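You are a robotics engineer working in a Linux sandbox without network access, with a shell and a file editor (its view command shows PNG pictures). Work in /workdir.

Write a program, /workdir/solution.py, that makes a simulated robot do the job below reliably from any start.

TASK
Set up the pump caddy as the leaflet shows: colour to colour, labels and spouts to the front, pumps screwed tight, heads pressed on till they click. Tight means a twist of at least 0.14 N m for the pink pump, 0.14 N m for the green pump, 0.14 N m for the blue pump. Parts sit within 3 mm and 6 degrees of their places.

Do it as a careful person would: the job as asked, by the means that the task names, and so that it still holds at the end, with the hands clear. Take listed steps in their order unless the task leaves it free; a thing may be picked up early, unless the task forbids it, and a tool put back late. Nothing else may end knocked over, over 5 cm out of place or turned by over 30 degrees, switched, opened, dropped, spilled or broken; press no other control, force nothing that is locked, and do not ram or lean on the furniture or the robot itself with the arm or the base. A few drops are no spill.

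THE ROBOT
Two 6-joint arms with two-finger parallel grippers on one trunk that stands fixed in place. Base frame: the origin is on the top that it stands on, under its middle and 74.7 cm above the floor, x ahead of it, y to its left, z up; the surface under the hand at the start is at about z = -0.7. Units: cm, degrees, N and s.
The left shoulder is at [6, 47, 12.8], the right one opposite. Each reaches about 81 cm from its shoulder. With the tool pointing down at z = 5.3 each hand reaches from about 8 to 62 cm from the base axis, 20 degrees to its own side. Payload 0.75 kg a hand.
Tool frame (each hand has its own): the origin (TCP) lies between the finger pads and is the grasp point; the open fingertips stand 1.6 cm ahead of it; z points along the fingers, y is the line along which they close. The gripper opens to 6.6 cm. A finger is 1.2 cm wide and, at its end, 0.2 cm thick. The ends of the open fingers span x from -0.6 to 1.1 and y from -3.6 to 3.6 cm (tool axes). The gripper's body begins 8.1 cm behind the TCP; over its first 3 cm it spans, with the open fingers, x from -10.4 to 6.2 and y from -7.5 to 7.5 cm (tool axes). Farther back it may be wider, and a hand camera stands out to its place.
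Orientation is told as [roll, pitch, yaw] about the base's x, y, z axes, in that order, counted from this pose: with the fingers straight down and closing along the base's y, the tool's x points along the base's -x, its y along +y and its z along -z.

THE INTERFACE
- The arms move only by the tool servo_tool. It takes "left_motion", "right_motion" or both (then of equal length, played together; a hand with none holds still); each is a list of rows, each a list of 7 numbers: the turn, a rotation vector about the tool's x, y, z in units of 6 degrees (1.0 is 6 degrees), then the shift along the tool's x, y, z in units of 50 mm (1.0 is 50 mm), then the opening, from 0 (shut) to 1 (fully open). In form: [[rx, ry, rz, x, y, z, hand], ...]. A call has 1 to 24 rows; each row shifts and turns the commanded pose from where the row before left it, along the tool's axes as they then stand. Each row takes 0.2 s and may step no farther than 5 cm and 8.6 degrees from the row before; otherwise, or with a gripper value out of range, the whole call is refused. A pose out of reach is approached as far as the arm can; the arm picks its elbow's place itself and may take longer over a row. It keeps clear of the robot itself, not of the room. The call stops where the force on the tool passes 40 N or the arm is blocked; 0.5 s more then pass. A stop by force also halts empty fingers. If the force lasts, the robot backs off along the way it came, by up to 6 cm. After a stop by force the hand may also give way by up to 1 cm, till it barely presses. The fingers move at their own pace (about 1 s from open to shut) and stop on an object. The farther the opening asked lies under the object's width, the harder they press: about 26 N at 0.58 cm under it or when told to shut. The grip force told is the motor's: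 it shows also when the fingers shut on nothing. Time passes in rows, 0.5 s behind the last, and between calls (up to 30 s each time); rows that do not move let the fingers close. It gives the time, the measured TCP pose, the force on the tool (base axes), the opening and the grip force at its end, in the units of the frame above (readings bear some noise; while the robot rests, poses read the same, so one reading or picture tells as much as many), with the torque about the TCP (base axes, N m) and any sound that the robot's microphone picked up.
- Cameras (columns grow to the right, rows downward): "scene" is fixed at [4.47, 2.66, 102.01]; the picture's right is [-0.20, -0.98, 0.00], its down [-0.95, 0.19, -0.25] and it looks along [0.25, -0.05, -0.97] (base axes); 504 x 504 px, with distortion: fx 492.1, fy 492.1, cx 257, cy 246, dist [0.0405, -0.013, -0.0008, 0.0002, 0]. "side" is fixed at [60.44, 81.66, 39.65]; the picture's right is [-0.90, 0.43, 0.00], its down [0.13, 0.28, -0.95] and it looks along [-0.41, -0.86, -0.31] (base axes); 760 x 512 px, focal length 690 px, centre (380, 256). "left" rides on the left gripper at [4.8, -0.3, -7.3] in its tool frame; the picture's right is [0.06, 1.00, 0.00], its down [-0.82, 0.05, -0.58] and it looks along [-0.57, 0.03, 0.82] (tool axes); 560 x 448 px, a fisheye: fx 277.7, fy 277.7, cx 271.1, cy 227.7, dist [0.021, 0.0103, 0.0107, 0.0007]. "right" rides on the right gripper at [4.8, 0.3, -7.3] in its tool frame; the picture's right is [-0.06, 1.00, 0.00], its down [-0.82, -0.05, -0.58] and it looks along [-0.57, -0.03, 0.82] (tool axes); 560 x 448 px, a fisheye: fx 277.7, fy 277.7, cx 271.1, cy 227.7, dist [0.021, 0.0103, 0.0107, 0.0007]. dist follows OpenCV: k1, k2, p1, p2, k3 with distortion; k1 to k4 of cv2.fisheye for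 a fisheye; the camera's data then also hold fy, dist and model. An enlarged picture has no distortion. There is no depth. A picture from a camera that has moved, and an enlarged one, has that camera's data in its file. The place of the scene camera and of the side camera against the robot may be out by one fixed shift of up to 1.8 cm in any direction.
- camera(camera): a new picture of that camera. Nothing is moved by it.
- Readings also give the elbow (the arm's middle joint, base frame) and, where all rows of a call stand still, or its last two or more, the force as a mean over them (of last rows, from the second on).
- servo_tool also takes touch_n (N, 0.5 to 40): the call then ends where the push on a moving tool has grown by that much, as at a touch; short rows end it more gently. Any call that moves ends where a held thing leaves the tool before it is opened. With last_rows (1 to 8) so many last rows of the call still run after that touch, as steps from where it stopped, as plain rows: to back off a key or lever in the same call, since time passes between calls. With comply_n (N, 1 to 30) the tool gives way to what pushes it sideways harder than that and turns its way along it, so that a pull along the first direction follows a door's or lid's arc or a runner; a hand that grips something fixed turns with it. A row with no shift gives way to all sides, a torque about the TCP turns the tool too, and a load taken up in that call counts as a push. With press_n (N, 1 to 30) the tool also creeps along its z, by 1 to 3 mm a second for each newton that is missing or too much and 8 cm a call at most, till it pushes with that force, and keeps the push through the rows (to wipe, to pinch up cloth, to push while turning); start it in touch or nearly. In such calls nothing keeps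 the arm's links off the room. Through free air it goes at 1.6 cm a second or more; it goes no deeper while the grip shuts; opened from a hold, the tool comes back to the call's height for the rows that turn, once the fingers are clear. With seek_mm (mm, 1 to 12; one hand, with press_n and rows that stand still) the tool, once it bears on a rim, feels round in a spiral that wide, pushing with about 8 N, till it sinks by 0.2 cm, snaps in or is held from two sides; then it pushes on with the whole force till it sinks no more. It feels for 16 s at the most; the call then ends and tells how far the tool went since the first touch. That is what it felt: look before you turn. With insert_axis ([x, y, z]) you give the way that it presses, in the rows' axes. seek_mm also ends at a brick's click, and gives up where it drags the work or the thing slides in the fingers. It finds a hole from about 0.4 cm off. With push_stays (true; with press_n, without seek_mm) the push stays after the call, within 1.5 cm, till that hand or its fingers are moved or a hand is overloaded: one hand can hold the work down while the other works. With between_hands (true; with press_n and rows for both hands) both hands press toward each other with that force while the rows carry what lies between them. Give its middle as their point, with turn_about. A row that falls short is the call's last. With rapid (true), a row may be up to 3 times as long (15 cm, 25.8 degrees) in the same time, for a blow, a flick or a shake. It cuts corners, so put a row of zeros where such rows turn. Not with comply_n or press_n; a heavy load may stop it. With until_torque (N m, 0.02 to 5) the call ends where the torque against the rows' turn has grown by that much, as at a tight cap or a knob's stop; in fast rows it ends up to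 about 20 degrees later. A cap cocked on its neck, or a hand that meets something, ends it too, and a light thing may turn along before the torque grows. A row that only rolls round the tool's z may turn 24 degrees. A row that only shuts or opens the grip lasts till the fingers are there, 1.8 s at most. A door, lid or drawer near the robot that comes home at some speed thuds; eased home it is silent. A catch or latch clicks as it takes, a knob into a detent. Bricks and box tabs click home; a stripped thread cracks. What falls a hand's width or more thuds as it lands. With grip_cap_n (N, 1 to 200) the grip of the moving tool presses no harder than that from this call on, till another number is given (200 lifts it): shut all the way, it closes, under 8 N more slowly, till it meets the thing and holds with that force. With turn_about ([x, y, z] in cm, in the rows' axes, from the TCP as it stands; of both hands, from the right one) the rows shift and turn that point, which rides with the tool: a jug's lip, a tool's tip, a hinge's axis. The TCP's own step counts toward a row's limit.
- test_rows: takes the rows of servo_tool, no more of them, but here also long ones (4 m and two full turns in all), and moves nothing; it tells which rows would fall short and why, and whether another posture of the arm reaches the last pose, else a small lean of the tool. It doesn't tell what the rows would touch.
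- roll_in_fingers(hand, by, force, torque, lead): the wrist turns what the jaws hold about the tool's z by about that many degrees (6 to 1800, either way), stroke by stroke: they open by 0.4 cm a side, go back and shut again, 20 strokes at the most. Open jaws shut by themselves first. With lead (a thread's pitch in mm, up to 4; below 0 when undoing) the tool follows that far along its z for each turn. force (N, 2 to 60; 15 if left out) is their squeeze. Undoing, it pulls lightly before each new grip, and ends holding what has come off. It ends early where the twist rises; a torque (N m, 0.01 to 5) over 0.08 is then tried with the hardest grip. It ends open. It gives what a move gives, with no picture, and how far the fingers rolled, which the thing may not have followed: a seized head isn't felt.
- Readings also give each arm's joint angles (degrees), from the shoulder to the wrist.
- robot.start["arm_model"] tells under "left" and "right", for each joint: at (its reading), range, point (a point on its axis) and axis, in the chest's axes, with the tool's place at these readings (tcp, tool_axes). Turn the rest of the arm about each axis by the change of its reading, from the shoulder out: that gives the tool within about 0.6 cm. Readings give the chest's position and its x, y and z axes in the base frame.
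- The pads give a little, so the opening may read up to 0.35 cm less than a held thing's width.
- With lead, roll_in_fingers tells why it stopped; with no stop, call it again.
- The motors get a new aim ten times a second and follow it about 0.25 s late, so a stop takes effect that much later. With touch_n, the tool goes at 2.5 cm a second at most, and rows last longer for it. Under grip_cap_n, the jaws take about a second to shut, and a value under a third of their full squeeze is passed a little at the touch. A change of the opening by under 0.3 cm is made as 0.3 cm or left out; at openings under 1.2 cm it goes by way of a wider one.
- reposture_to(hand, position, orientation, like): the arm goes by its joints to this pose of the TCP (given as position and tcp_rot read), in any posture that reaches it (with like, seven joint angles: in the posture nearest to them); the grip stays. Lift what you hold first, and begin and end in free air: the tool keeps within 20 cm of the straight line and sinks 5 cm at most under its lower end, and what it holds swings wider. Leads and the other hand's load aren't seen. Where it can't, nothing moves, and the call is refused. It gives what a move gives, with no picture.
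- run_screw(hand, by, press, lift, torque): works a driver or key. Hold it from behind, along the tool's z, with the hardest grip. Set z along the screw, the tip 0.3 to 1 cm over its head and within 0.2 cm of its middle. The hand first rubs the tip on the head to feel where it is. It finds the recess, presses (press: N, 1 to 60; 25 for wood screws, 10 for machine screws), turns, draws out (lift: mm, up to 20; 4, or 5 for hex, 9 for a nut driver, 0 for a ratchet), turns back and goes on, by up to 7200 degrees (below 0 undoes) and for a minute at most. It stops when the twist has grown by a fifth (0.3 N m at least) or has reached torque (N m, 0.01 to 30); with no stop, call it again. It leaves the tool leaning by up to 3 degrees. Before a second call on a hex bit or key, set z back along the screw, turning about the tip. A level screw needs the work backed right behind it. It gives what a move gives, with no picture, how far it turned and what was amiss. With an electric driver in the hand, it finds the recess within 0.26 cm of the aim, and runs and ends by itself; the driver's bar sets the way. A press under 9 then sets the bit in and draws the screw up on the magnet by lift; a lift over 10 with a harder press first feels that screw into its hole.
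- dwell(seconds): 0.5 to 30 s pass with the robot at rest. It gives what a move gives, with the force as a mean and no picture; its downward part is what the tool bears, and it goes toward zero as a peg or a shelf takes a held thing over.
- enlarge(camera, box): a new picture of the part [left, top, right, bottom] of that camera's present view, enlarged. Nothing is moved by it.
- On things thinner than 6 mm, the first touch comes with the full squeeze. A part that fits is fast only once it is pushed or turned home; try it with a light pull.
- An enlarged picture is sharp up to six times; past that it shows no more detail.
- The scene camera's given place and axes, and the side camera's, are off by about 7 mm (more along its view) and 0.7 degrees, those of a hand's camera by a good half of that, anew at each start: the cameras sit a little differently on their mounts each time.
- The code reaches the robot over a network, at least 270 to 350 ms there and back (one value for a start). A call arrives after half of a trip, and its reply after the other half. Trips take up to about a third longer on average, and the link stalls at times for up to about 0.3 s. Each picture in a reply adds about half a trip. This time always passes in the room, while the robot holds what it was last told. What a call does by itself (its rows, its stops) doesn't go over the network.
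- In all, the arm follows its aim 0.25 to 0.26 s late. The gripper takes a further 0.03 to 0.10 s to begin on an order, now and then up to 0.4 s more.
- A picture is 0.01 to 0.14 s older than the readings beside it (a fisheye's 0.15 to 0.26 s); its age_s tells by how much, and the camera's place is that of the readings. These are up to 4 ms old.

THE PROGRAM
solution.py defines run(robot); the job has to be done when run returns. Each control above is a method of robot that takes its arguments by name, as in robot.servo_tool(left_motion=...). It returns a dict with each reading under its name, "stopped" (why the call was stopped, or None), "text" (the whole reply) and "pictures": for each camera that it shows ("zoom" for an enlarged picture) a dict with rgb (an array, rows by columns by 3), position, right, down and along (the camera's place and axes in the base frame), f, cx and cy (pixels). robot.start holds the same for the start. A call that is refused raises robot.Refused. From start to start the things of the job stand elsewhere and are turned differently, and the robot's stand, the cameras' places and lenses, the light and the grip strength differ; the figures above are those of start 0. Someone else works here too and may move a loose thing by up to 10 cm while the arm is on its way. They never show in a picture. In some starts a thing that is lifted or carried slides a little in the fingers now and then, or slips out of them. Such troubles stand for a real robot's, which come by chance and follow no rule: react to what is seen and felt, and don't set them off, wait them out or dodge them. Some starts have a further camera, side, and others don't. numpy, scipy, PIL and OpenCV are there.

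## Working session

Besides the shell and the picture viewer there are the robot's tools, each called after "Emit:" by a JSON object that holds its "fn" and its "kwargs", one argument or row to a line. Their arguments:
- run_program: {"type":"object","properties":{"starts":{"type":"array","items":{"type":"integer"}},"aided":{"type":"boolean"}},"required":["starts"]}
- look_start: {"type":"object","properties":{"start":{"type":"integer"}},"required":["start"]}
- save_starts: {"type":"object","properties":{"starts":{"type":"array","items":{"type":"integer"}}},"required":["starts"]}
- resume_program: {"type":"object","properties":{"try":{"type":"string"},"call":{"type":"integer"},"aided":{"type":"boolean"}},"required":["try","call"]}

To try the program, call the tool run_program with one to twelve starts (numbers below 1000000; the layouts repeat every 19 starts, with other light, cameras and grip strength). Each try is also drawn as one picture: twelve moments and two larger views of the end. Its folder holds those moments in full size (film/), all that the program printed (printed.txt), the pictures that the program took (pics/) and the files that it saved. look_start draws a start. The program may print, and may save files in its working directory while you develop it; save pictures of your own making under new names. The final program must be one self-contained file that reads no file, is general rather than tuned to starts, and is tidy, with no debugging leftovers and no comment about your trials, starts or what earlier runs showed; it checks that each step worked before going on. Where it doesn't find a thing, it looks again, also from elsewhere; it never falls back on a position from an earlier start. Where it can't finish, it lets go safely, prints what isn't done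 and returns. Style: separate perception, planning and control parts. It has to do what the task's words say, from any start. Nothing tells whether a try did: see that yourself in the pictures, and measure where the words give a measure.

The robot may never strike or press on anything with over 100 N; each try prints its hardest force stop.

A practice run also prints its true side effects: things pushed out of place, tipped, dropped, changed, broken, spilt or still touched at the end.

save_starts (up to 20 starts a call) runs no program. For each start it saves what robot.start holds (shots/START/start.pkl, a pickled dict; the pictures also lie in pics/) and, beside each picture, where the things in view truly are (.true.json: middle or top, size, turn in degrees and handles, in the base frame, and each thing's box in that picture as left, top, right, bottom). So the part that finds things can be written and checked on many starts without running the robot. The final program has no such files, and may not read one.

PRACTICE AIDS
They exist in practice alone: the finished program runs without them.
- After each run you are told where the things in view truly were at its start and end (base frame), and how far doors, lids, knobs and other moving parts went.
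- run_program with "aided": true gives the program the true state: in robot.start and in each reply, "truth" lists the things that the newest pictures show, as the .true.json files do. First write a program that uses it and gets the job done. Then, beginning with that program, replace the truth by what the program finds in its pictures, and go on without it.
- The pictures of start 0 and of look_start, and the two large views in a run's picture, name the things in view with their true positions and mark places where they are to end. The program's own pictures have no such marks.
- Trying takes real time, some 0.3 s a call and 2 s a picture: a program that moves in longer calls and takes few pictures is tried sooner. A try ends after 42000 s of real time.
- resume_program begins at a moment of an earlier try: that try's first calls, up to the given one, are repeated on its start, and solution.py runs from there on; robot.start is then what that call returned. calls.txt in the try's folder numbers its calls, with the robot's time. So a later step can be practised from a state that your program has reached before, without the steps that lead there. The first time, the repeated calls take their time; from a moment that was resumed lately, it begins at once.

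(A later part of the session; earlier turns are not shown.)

```bash
cd /workdir && cat src/00_head* src/10_geometry* src/20_models* src/25_parts*
```

```text
"""Sets up the pump caddy: drip trough, bottles, pumps and pump heads, in the leaflet's order.

Parts of the program:
  geometry    poses and the arms' kinematics
  models      the shapes of the parts and of the fingers
  perception  pictures, fitting of models to edges, finding the parts, calibration of the arms
  planning    choice of grips, arms and free places
  control     moving an arm precisely in spite of its friction
  task        the steps of the job, each with its check

Lengths are in cm; joint angles are in degrees, other angles in radians unless a name says otherwise.
"""
import collections
import contextlib
import functools
import itertools
import math
import re

import cv2
import numpy as np
from scipy.linalg import block_diag
from scipy.spatial import ConvexHull
from scipy.spatial.distance import cdist
from scipy.spatial.transform import Rotation

COLOURS = ("pink", "green", "blue")
SIDES = ("left", "right")
DEG = math.pi / 180


class Trouble(Exception):
    """A step did not go as planned."""


# ======================================================================================
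# Geometry
# ======================================================================================

X, Y, Z = np.eye(3)
FINGERS_DOWN = np.diag([-1.0, 1.0, -1.0])


def unit(v):
    v = np.asarray(v, float)
    return v / np.maximum(np.linalg.norm(v, axis=-1, keepdims=True), 1e-12)


def rot(vector):
    return cv2.Rodrigues(np.asarray(vector, float).reshape(3, 1))[0]


def rot_vector(matrix):
    return Rotation.from_matrix(matrix).as_rotvec()


def rot_between(start, end):
    """The least turn that takes one direction to another."""
    axis, cosine = np.cross(unit(start), unit(end)), unit(start) @ unit(end)
    return rot((unit(axis) if np.linalg.norm(axis) > 1e-9 else Y) * math.atan2(np.linalg.norm(axis), cosine))


def pose(rotation=None, position=None):
    T = np.eye(4)
    if rotation is not None:
        T[:3, :3] = rotation
    if position is not None:
        T[:3, 3] = position
    return T


def rigid(T):
    """The nearest true pose to one that has gathered rounding errors."""
    return pose(Rotation.from_matrix(T[:3, :3]).as_matrix(), T[:3, 3])


def level_pose(x, y, z, yaw=0.0):
    return pose(rot(Z * yaw), [x, y, z])


def inverse(T):
    return pose(T[:3, :3].T, -T[:3, :3].T @ T[:3, 3])


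def apply(T, points):
    return np.asarray(points, float) @ T[:3, :3].T + T[:3, 3]


def shifted(T, shift):
    return pose(T[:3, :3], T[:3, 3] + shift)


def nudged(T, twist):
    """T shifted by twist[:3] and turned about its own origin by twist[3:], both in the outer axes."""
    return pose(rot(twist[3:]) @ T[:3, :3], T[:3, 3] + twist[:3])


def twist_between(start, end):
    return np.r_[end[:3, 3] - start[:3, 3], rot_vector(end[:3, :3] @ start[:3, :3].T)]


def blend(start, end, share):
    return nudged(start, share * twist_between(start, end))


def wrap(angle, period=2 * math.pi):
    return (angle + period / 2) % period - period / 2


def heading(vector):
    return math.atan2(vector[1], vector[0])


def yaw_of(T):
    return heading(T[:3, 0])


def tilt_of(T):
    return math.acos(np.clip(T[2, 2], -1, 1))


def cross_matrix(v):
    return np.array([[0, -v[2], v[1]], [v[2], 0, -v[0]], [-v[1], v[0], 0.0]])


def spread(shift, turn):
    """Covariance of a pose from standard deviations: cm and degrees, each one value or three."""
    return np.diag(np.r_[np.broadcast_to(shift, 3), np.broadcast_to(turn, 3) * DEG] ** 2)


def carrying(origin, point):
    """The matrix that turns a twist about the origin into the same twist about the point."""
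    return np.block([[np.eye(3), -cross_matrix(point - origin)], [np.zeros((3, 3)), np.eye(3)]])


def carried(covariance, origin, point, axes=np.eye(3)):
    """The covariance of a pose at the origin, given in those axes, as it shows at a point that rides with it."""
    M = carrying(origin, point) @ np.kron(np.eye(2), axes)
    return M @ covariance @ M.T


class Kinematics:
    """The six joints of one arm as its motors read them: waist, shoulder, elbow and a ball wrist."""

    JOINTS = [0, 1, 3, 4, 5, 6]

    def __init__(self, start, side):
        model = start["arm_model"][side]
        chest = rigid(pose(np.transpose(start["chest axes"]), start["chest position"]))
        self.limits = np.array(model["range"])[self.JOINTS]
        self.points = apply(chest, np.array(model["point"])[self.JOINTS])
        self.axes = unit(np.array(model["axis"])[self.JOINTS] @ chest[:3, :3].T)
        self.tool = chest @ rigid(pose(np.transpose(model["tool_axes"]), model["tcp"]))
        self.tool, self.points, self.axes = self.chain(-np.array(model["at"])[self.JOINTS])  # all joints at zero
        self.shoulder, elbow, wrist = self.points[[1, 2, 4]]
        self.upper, self.fore = elbow - self.shoulder, wrist - elbow
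        self.wrist_in_tool = apply(inverse(self.tool), wrist)
        self.roll = np.eye(6)[5] * np.sign(self.axes[5] @ self.tool[:3, 2])  # the joints' turn that rolls the tool by a degree

    def chain(self, q):
        """The tool's pose, and a point on each joint's axis and that axis."""
        R, t = np.eye(3), np.zeros(3)
        points, axes = np.empty((6, 3)), np.empty((6, 3))
        for i in range(6):
            points[i], axes[i] = R @ self.points[i] + t, R @ self.axes[i]
            turn = rot(axes[i] * (q[i] * DEG))
            R, t = turn @ R, turn @ (t - points[i]) + points[i]
        return pose(R, t) @ self.tool, points, axes

    def forward(self, q):
        return self.chain(q)[0]

    def jacobian(self, q):
        """The tool's pose and its twist for each degree of each joint."""
        T, points, axes = self.chain(q)
        return T, np.vstack([np.cross(axes, T[:3, 3] - points).T, axes.T]) * DEG

    def torques(self, q, load):
        """About what each joint bears (N m) of the arm's weight and of a load (kg) in the fingers."""
        T, points, axes = self.chain(q)
        weights = ((0.8, points[1:3].mean(0), 2), (0.9, points[[2, 4]].mean(0), 3),
                   (1.0, apply(T, -12 * Z), 6), (load, T[:3, 3], 6))
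        return sum(-0.098 * mass * np.cross(axes, middle - points)[:, 2] * (np.arange(6) < bearers)
                   for mass, middle, bearers in weights)

    def solve(self, target):
        """Joint angles for the target, with the elbow up and the wrist bent down; None if it is too far."""
        x, y, z = apply(target, self.wrist_in_tool) - self.shoulder
        upper, fore = np.linalg.norm(self.upper), np.linalg.norm(self.fore)
        cosine = (x * x + y * y + z * z - upper ** 2 - fore ** 2) / (2 * upper * fore)
        if abs(cosine) > 1:
            return None
        bend, lean = math.acos(cosine), math.atan2(self.upper[0], self.upper[2])
        waist = math.atan2(y, x)
        shoulder = math.atan2(math.hypot(x, y), z) - math.atan2(fore * math.sin(bend), upper + fore * cosine) - lean
        R = rot(-Y * (shoulder + bend + lean)) @ rot(-Z * waist) @ target[:3, :3] @ self.tool[:3, :3].T
        angles = np.array([waist, shoulder, bend + lean, math.atan2(R[1, 2], R[0, 2]),
                           math.acos(np.clip(R[2, 2], -1, 1)), math.atan2(R[2, 1], -R[2, 0])])
        return angles / DEG * np.sign(self.axes[range(6), [2, 1, 1, 2, 1, 2]])

    def refine(self, q, target):
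        """The joint angles close to q that give the target exactly."""
        T, J = self.jacobian(q)
        weight = np.r_[[1 / 0.015] * 3, [1 / (0.05 * DEG)] * 3]
        J, miss = J * weight[:, None], twist_between(T, target) * weight
        return q + np.linalg.solve(J.T @ J + np.eye(6) / 0.035 ** 2, J.T @ miss)


# ======================================================================================
# Models
# ======================================================================================
# The caddy's frame is the world of this program: its origin lies under the caddy's middle on
# the work board, x runs along the row of pockets to the right, y to the back and z up.
# Each part has its origin on its own axis, z up, and its front (label, spout) towards -y.

CADDY_SIZE = np.array([22.44, 12.44, 3.6])
POCKET_PITCH, POCKET_Y, POCKET_WIDTH, POCKET_FLOOR = 7.2, 2.65, 5.04, 0.8
STRIP_Y, STRIP_SIZE = -0.66, (4.4, 0.845)
SLOT_Y, SLOT_SIZE, SLOT_FLOOR = -3.43, (16.23, 4.02), 2.6
TROUGH_SIZE, TROUGH_WALL = np.array([16.0, 3.8, 2.0]), 0.15
BOTTLE_WIDTH, BOTTLE_SHOULDER, BOTTLE_HEIGHT = 4.84, 9.08, 10.5
LABEL_HEIGHT, LABEL_SIZE = 5.75, (3.66, 4.28)
COLLAR_RADIUS, COLLAR_HEIGHT, STEM_TOP, TUBE_LENGTH = 1.585, 1.8, 3.39, 7.8
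HEAD_RADIUS, HEAD_HEIGHT, SPOUT_REACH = 1.25, 2.3, 4.22
COLLAR_SEAT, HEAD_SEAT = 9.25, 2.3  # heights of a collar on its bottle and of a head on its collar
RACK_LENGTH, RACK_HEIGHT = 20.5, 8.45
BOARD_FRONT, BOARD_END, BOARD_THICKNESS, LEAFLET_FOOT = -11.0, 30.0, 0.9, 23.2
FULL_OPENING, FINGERTIP = 6.6, 1.6

_AROUND = np.arange(16) * math.pi / 8
SUPPORT_DIRECTIONS = np.vstack(
    [np.c_[np.cos(_AROUND) * math.cos(e), np.sin(_AROUND) * math.cos(e), np.full(16, math.sin(e))]
     for e in (-math.pi / 4, 0, math.pi / 4)] + [Z, -Z])


class Solid:
    """A convex piece of a shape. `edge` tells how its outline looks; None if it only hides things."""

    way = 1

    def __init__(self, vertices, edge=None, weight=1.0):
        self.vertices, self.edge, self.weight = np.asarray(vertices, float), edge, weight
        self.middle = self.vertices.mean(0)
        self.radius = np.linalg.norm(self.vertices - self.middle, axis=1).max()
        few = len(self.vertices) <= 24
        self.normals = np.unique(ConvexHull(self.vertices).equations[:, :3].round(6), axis=0) if few \
            else SUPPORT_DIRECTIONS
        self.offsets = (self.vertices @ self.normals.T).max(0)

    def crossing(self, eye, rays, margin):
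        """Where lines from the eye enter and leave the solid grown by margin, in lengths of their rays."""
        rate = rays @ self.normals.T
        with np.errstate(divide="ignore", invalid="ignore"):
            t = (self.offsets + margin - self.normals @ eye) / np.where(rate == 0, 1e-12, rate)
        return np.where(rate < 0, t, -np.inf).max(1), np.where(rate >= 0, t, np.inf).min(1)

    def distance(self, points):
        """How far points lie outside the solid at the least; negative inside."""
        return (points @ self.normals.T - self.offsets).max(-1)

    def skin(self, spacing):
        """Points all over the surface, about `spacing` apart."""
        points = [self.vertices]
        for a, b, c in self.vertices[ConvexHull(self.vertices).simplices]:
            n = math.ceil(2 * max(np.linalg.norm(b - a), np.linalg.norm(c - a), np.linalg.norm(c - b)) / spacing)
            i, j = np.nonzero(np.add.outer(np.arange(n + 1), np.arange(n + 1)) <= n)
            points.append(a + np.outer(i / n, b - a) + np.outer(j / n, c - a))
        points = np.vstack(points)
        return points[np.unique(np.round(points / spacing), axis=0, return_index=True)[1]]

    def outline(self, eye):
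        """The closed line on the solid that the eye sees as its outline."""
        along = unit(self.middle - eye)
        right = unit(np.cross(along, X if abs(along[0]) < 0.9 else Y))
        rays = self.vertices - eye
        flat = np.c_[rays @ right, rays @ np.cross(along, right)] / np.maximum(rays @ along, 1e-3)[:, None]
        return self.vertices[cv2.convexHull(flat.astype(np.float32), returnPoints=False)[:, 0]]


class Mark:
    """A closed flat line on a shape's surface that shows as an edge. With `way` -1 the look is that of its outside."""

    def __init__(self, points, normal, edge, weight=1.0, way=1):
        self.points, self.normal = np.asarray(points, float), np.asarray(normal, float)
        self.edge, self.weight, self.way = edge, weight, way
        self.middle = self.points.mean(0)


class Shape:
    def __init__(self, solids, marks=()):
        self.solids, self.marks = list(solids), list(marks)
        self.vertices = np.vstack([s.vertices for s in self.solids])

    def skin(self):
        return np.vstack([s.skin(0.9) for s in self.solids])


def ring(radius, z, count=40):
    a = np.arange(count) * 2 * math.pi / count
    return np.c_[radius * np.cos(a), radius * np.sin(a), np.full(count, z)]


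def lathe(*profile):
    return np.vstack([ring(radius, z) for radius, z in profile])


def oblong(x, y, z, width, depth, radius=0.0):
    a = np.linspace(0, math.pi / 2, 6 if radius else 1)
    return np.vstack([
        np.c_[x + sx * (width / 2 - radius) + radius * np.cos(a + k * math.pi / 2),
              y + sy * (depth / 2 - radius) + radius * np.sin(a + k * math.pi / 2), np.full(len(a), z)]
        for k, (sx, sy) in enumerate(((1, 1), (-1, 1), (-1, -1), (1, -1)))])


def block(low, high, corner=0.0, top=0.0, foot=0.0):
    """A box with rounded upright corners and rounded top and foot edges."""
    (x, y), (width, depth) = (np.add(low, high) / 2)[:2], np.subtract(high, low)[:2]
    layers = []
    for z, radius, way in ((low[2], foot, 1), (high[2], top, -1)):
        for a in np.linspace(0, math.pi / 2, 5 if radius else 1):
            inset = radius * (1 - math.cos(a))
            layers.append(oblong(x, y, z + way * radius * (1 - math.sin(a)), width - 2 * inset, depth - 2 * inset,
                                 max(corner - inset, 0.01) if corner else 0.0))
    return np.vstack(layers)


def upright_oblong(x, y, z, width, height):
    return np.array([[x + sx * width / 2, y, z + sz * height / 2] for sx, sz in ((1, 1), (-1, 1), (-1, -1), (1, -1))])


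def caddy_shape(order):
    """The caddy with its pockets' colours in this order from left to right."""
    half, top = CADDY_SIZE / 2, CADDY_SIZE[2]
    marks = [Mark(oblong(0, SLOT_Y, top, *SLOT_SIZE, 0.44), Z, "dark")]
    for colour, x in zip(order, (-POCKET_PITCH, 0, POCKET_PITCH)):
        marks += [Mark(oblong(x, STRIP_Y, top + 0.03, *STRIP_SIZE), Z, colour),
                  Mark(oblong(x, POCKET_Y, top, POCKET_WIDTH, POCKET_WIDTH, 0.44), Z, "dark")]
    body = block([-half[0], 0.04 - half[1], 0], [half[0], 0.04 + half[1], top], 0.45, 0.31, 0.2)
    return Shape([Solid(body, "light", 0.3)], marks)


@functools.lru_cache(maxsize=None)
def bottle_shape(colour, labelled=False):
    half = BOTTLE_WIDTH / 2
    label = Mark(upright_oblong(0, -half - 0.02, LABEL_HEIGHT, *LABEL_SIZE), -Y, colour, way=-1)
    return Shape([Solid(block([-half, -half, 0], [half, half, BOTTLE_SHOULDER], 0.6, 0.55, 0.5), colour),
                  Solid(lathe((1.16, BOTTLE_SHOULDER), (1.16, 10.2), (1.1, BOTTLE_HEIGHT)), colour)],
                 [Mark(ring(0.875, BOTTLE_HEIGHT), Z, "dark")] + ([label] if labelled else []))


def pump_shape(colour):
    """The origin lies on the collar's lower rim."""
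    collar = lathe((COLLAR_RADIUS, 0), (COLLAR_RADIUS, COLLAR_HEIGHT - 0.2), (COLLAR_RADIUS - 0.2, COLLAR_HEIGHT))
    return Shape([Solid(collar, colour),
                  Solid(lathe((0.4, COLLAR_HEIGHT), (0.4, STEM_TOP - 0.1), (0.3, STEM_TOP)), "any"),
< truncated lines 357-395 >
..., ((-4, 4), (-4, 4), (0, 90)),
                         *[box for y in (-47, 47) for box in (((-20, 20), (y - 13, y + 13), (-2, 2)),
                                                              ((-12, 13), (y - 7, y + 7), (0, 16)))])

# The hand's body in the tool's frame: the fingers' rail, the two cameras and the wrist.
HAND_BODY = box_shape(((-3, 3), (-7.5, 7.5), (-11.1, -7.5)), ((-10.4, -3), (-2.6, 2.6), (-15, -8.6)),
                      ((3, 6.2), (-1.5, 1.5), (-10, -7.0)), ((-3, 3), (-3.5, 3.5), (-22, -11.1)))

# One finger in the tool's frame, with its pad at y = 0: a wedge on a wider knuckle.
FINGER_WEDGE = np.vstack([box_corners((-0.154, 0.752), (0.012, 0.256), (FINGERTIP,)),
                          box_corners((-1.689, 1.666), (0.411, 2.271), (-3.0,))])
FINGER_KNUCKLE = np.vstack([box_corners((-1.75, 1.65), (0.42, 2.3), (-3.0,)),
                            box_corners((-2.5, 2.4), (0.6, 3.6), (-4.8, -7.5))])


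@functools.lru_cache(maxsize=None)
def fingers_shape(opening):
    """Both fingers in the tool's frame."""
    return Shape([Solid((piece + [0, opening / 2, 0]) * [1, way, 1], edge)
                  for piece, edge in ((FINGER_WEDGE, "dark"), (FINGER_KNUCKLE, None)) for way in (1, -1)])


class Thing:
    """A shape at a pose. `spread` is the covariance of that pose; None if the pose is taken as known."""

    colour = None

    def __init__(self, name, shape, place, spread=None, seen=True):
        self.name, self.shape, self.pose, self.spread = name, shape, place, spread
        self.seen = seen  # False: it hides other things, but its own edges are not used

    def at(self, place=None, spread=None, seen=True):
        return Thing(self.name, self.shape, self.pose if place is None else place, spread, seen)


class Grip:
    """A way to hold a part: `tool` is the tool's pose in the part's frame."""

    def __init__(self, point, closing_deg, lean_deg, pad, width, cost=0.0):
        """The pad point (in the tool's frame) lies on the part's point; the fingers lean about their closing line."""
        closing = rot(Z * closing_deg * DEG) @ Y
        along = rot(closing * lean_deg * DEG) @ -Z
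        R = np.c_[np.cross(closing, along), closing, along]
        self.tool, self.point = pose(R, point - R @ pad), np.asarray(point, float)
        self.lean, self.width = lean_deg, width
        self.cost = cost + (lean_deg / 35) ** 2 * (1.0 if lean_deg < 0 else 1.5)


class Part(Thing):
    """One of the things to be put together. `pose` is None until it has been found."""

    kind = None
    FULL_TURN = 2 * math.pi
    period = FULL_TURN  # turned about its own axis by this, its outline is the same; 0 if round
    turns = (0.0,)  # turns about its own axis that make no difference to the job
    ups = (Z,)  # which of its own directions mostly point up when it lies loose
    flanks = ()  # which ones may point up when it is laid down on the way to being set upright
    mass = 0.02  # kg
    spare = 1.6  # how much wider than the part the fingers open to take it
    approach = 5.0  # the straight stretch along the fingers before a grip and after letting go
    gates = ()  # the heights over its seat at which it has to find its way into an opening, the highest first
    proud = 0.0  # how high over its seat it stands until it is screwed or pressed home
    clings = False  # whether it is apt to stay on a finger that has let go of it
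    play = 0.12  # how far from where its seat is thought to be it can sit
    seating_force = 6.0  # N
    grips = ()

    def __init__(self, colour, shape, seat, host):
        super().__init__(f"{colour} {self.kind}" if colour else self.kind, shape, None)
        self.colour = colour
        self.own_seat, self.host = seat, host  # its place in the frame of the thing that takes it
        self.seated = False  # whether the last look showed it in its seat
        self.caught = False  # whether a thread or a catch holds it there
        self.fastened = not self.proud
        self.last_seen = np.zeros(3)
        self.body = [s for s in shape.solids if s.edge == colour or not colour]
        corners = np.vstack([s.vertices for s in self.body])
        self.middle = (corners.min(0) + corners.max(0)) / 2

    @property
    def seat(self):
        return self.host.pose @ self.own_seat

    @property
    def upright(self):
        return tilt_of(self.pose) < 25 * DEG

    @property
    def all_ups(self):
        """Directions of its own, evenly spread, that stand for all the ways in which it can lie askew."""
        return [rot(Z * turn) @ rot(X * tilt) @ Z for tilt in np.linspace(0, math.pi, 9)
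                for turn in np.linspace(0, self.period, max(1, round(2.5 * self.period * math.sin(tilt))), endpoint=False)]

    @property
    def host_in_place(self):
        return not isinstance(self.host, Part) or self.host.seated and self.host.host_in_place

    @property
    def ready_to_seat(self):
        return True

    @property
    def done(self):
        return self.seated and self.fastened and self.faces_front

    @property
    def faces_front(self):
        return not self.period or min(abs(wrap(yaw_of(self.pose) - turn)) for turn in self.turns) < 4.5 * DEG

    @property
    def turned_to_fit(self):
        return self.faces_front

    def turn_told_by(self, points):
        """Whether these points of its outline show how it is turned about its own axis."""
        return True

    def shows_to(self, eye, others):
        """How well a camera there would see whether it sits right, from 0 to 1."""
        return 1.0

    def over_seat(self, place, within=1.5):
        return self.host_in_place and place is not None and np.linalg.norm(place[:2, 3] - self.seat[:2, 3]) < within

    def note(self, place):
        """Takes in a measured pose. In its seat the part stands upright, within its play."""
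        self.pose, self.last_seen = place, apply(place, self.middle)
        self.seated = (self.over_seat(place, 0.2 + self.play) and self.ready_to_seat and self.turned_to_fit
                       and tilt_of(place) < 5 * DEG and -0.4 < self.height_over_seat < 0.3 + 1.3 * self.proud)
        if self.seated:
            offset = np.clip((place - self.seat)[:3, 3], [-self.play, -self.play, 0], [self.play, self.play, 2 * self.proud])
            self.pose = level_pose(*self.seat[:3, 3] + offset, yaw_of(place))
        elif not self.over_seat(place):
            self.caught, self.fastened = False, not self.proud

    @property
    def height_over_seat(self):
        """Of its highest point."""
        return apply(self.pose, self.shape.vertices)[:, 2].max() - apply(self.seat, self.shape.vertices)[:, 2].max()

    def lose(self):
        if self.pose is not None:
            self.last_seen = apply(self.pose, self.middle)
        self.pose, self.seated = None, False

    def resting(self, up, yaw, x, y, ground):
        """The pose in which it rests on the ground with its middle over (x, y)."""
        R = rot(Z * yaw) @ rot_between(up, Z)
        middle = R @ self.middle
        return pose(R, [x - middle[0], y - middle[1], ground - (self.shape.vertices @ R[2]).min()])

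    def rests(self):
        """Which of its own directions may point up when it is put down on the way, the preferred one first."""
        return [Z] + ([] if self.upright else sorted(self.flanks, key=lambda up: -up @ self.pose[2, :3])[:2])

    def lift(self, place):
        """How far it is to be drawn straight up from this pose."""
        return 2.0 + (self.gates[0] if self.over_seat(place) else 0.0)


class Trough(Part):
    kind, period, turns, gates = "trough", math.pi, (0.0, math.pi), (CADDY_SIZE[2] - SLOT_FLOOR,)
    grips = [Grip([x, 0, TROUGH_SIZE[2]], 0, lean, [0.3, 0, 1.0], TROUGH_SIZE[1], abs(x + 2.5) / 5)
             for x in (-2.5, 0.0, 2.5) for lean in (0, -15, -30, -45, 15, 30)]

    def __init__(self, caddy):
        super().__init__(None, trough_shape(), level_pose(0, SLOT_Y, SLOT_FLOOR), caddy)


class Bottle(Part):
    kind, period, ups, gates = "bottle", math.pi / 2, (Z, Y), (CADDY_SIZE[2] - POCKET_FLOOR,)
    flanks, mass, approach, seating_force = (X, Y, -X, -Y), 0.2, 6.5, 10.0
    grips = [Grip([0, 0, height], closing, lean, [0.2, 0, FINGERTIP - depth], BOTTLE_WIDTH, cost)
             for height, depth, cost, leans in ((7.4, 1.0, 0.0, (0, -15, -30, -45, 15, 30)),
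                                                (5.8, 0.4, 0.5, (-45, -60, -75, 45, 60)),
                                                (4.8, 0.5, 0.0, (-90, 90)),
                                                (2.8, 0.4, 1.0, (-90, 90, -115, 115)),
                                                (5.5, -0.4, 2.0, (-60, -90, 60, 90)),
                                                (4.5, -1.35, 6.0, (-90, 90)))
             for closing in (0, 90, 180, 270) for lean in leans]

    def __init__(self, colour, caddy, x):
        super().__init__(colour, bottle_shape(colour), level_pose(x, POCKET_Y, POCKET_FLOOR), caddy)
        self.forget_label()

    @property
    def ready_to_seat(self):
        return self.label_known

    def shows_to(self, eye, others):
        """Counts the sides that may bear the label."""
        normals = np.array([self.pose[:3, :3] @ rot(Z * k * math.pi / 2) @ -Y
                            for k in ([0] if self.label_known else np.flatnonzero(self.sides >= min(0, self.sides.max())))])
        points = apply(self.pose, LABEL_HEIGHT * Z) + normals * BOTTLE_WIDTH / 2
        return (ramp((unit(eye - points) * normals).sum(1), 0.3, 0.5) * ~hidden(eye, points, others)).sum()

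    def lose(self):
        super().lose()
        self.forget_label()

    def forget_label(self):
        self.label_known, self.shape = False, bottle_shape(self.colour)
        self.sides = np.zeros(4)  # for each side, from the front round to the right: above 0 a label, below 0 plain

    def note_sides(self, verdicts):
        """Takes in what a picture showed of its sides, and turns the pose's front to the label once that is sure."""
        self.sides = self.sides + verdicts
        best, second = np.argsort(-self.sides, kind="stable")[:2]
        self.label_known = self.sides[best] > max(0, self.sides[second]) or self.sides[best] == 0 > self.sides[second]
        self.shape = bottle_shape(self.colour, self.label_known)
        if self.label_known:
            self.pose, self.sides = self.pose @ pose(rot(Z * best * math.pi / 2)), np.roll(self.sides, -best)
        self.note(self.pose)


class Pump(Part):
    kind, period, turns, ups = "pump", 0.0, np.arange(24) * 15 * DEG, (Z, unit([0, 1, 0.17]))
    gates = (TUBE_LENGTH + BOTTLE_HEIGHT - COLLAR_SEAT, BOTTLE_HEIGHT - COLLAR_SEAT)
    flanks, proud, play, clings = ups[1:], 0.75, 0.25, True
    grips = [Grip([0, 0, 0.85], 0, lean, [0.0 if lean == 0 else 0.25, 0, 1.0], 2 * COLLAR_RADIUS)
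             for lean in (0, -15, -30, -45, -60, -85, 15, 30, 45, 60, 85)]
    twisting_grips = [Grip([0, 0, 1.0], closing, 0, [0, 0, 1.0], 2 * COLLAR_RADIUS) for closing in range(0, 360, 10)]

    def __init__(self, colour, bottle):
        super().__init__(colour, pump_shape(colour), level_pose(0, 0, COLLAR_SEAT), bottle)

    def resting(self, up, yaw, x, y, ground):
        """Upright, it hangs in the rack."""
        return level_pose(x, y, RACK_HEIGHT, yaw) if up[2] == 1 else super().resting(up, yaw, x, y, ground)

    def rests(self):
        return super().rests()[1:]

    def lift(self, place):
        return super().lift(place) if self.over_seat(place) or tilt_of(place) > 25 * DEG else TUBE_LENGTH + 1.5


class Head(Part):
    kind, gates, spare, approach = "head", (STEM_TOP - HEAD_SEAT,), 1.2, 4.5
    proud, play, seating_force = 0.4, 0.25, 10.0
    grips = [Grip([0, 0, 1.75], side + off, lean, [0.2, 0, 0.8], 2 * HEAD_RADIUS, (off / 40) ** 2)
             for side in (90, 270) for off in (0, -18, 18, -35, 35) for lean in (0, -15, -30, -45, 15, 30, 45)]
    pressing_grips = [Grip([0, 0, 1.75], side + off, lean, [0.2, 0, 0.8], 2 * HEAD_RADIUS, cost + (off / 40) ** 2 + abs(lean) / 3)
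                      for side, cost in ((90, 0.4), (270, 0.0)) for off in (0, -18, 18, -35, 35) for lean in (0, -8, 8, -15, 15)]

    def __init__(self, colour, pump):
        super().__init__(colour, head_shape(colour), level_pose(0, 0, HEAD_SEAT), pump)

    @property
    def seat(self):
        """The spout points to the caddy's front, however the pump is turned."""
        return pose(position=apply(self.host.pose, self.own_seat[:3, 3]))

    @property
    def turned_to_fit(self):
        return True

    def turn_told_by(self, points):
        return (points[:, 1] < -2.0).sum() >= 7

    def shows_to(self, eye, others):
        """The spout does not stand out against a thing of its own colour."""
        spout = apply(self.pose, box_corners((-0.7, 0.7), (-2.5, -3.4, -SPOUT_REACH), (1.75,)))
        return 1.0 - hidden(eye, spout, others, colour=self.colour).mean()


def ground_level(x, y):
    """The height of the surface on which a loose thing rests."""
    if abs(x) < CADDY_SIZE[0] / 2 and abs(y) < CADDY_SIZE[1] / 2:
        return CADDY_SIZE[2]
    return 0.0 if y > BOARD_FRONT and x < BOARD_END else -BOARD_THICKNESS


def in_work_area(x, y):
    return abs(x) < 52 and -34 < y < LEAFLET_FOOT


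class World:
    """What is known about the work place. `base` is the pose of the robot's base frame in it."""

    def __init__(self, order, base):
        self.base = base
        self.caddy = Thing("caddy", caddy_shape(order), np.eye(4))
        self.leaflet = Thing("leaflet", leaflet_shape(), np.eye(4))
        self.rack = None
        self.trough = Trough(self.caddy)
        self.bottles = [Bottle(colour, self.caddy, k * POCKET_PITCH) for colour, k in zip(order, (-1, 0, 1))]
        self.pumps = [Pump(bottle.colour, bottle) for bottle in self.bottles]
        self.heads = [Head(pump.colour, pump) for pump in self.pumps]
        self.steps = [[self.trough], self.bottles, self.pumps, self.heads]
        self.parts = sum(self.steps, [])

    def add_rack(self):
        """The rack stands under the pumps that hang in it."""
        points = np.array([p.pose[:2, 3] for p in self.pumps if p.pose is not None and p.upright and not p.seated])
        if len(points) > 1:
            a, b = max(itertools.combinations(points, 2), key=lambda ends: np.linalg.norm(ends[0] - ends[1]))
            place = level_pose(*(a + b) / 2, 0, heading(b - a) - math.pi / 2)
            self.rack = Thing("rack", rack_shape(), place)

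    def things(self, *without):
        """The things on the work top whose poses are known."""
        return [t for t in (self.caddy, self.leaflet, self.rack, *self.parts)
                if t is not None and t.pose is not None and t not in without]

    def obstacles(self, *without):
        fixtures = (("top", WORK_TOP, np.eye(4)), ("next", NEXT_STATION, np.eye(4)), ("stands", ROBOT_STANDS, self.base))
        return self.things(*without) + [Thing(*fixture) for fixture in fixtures]
```

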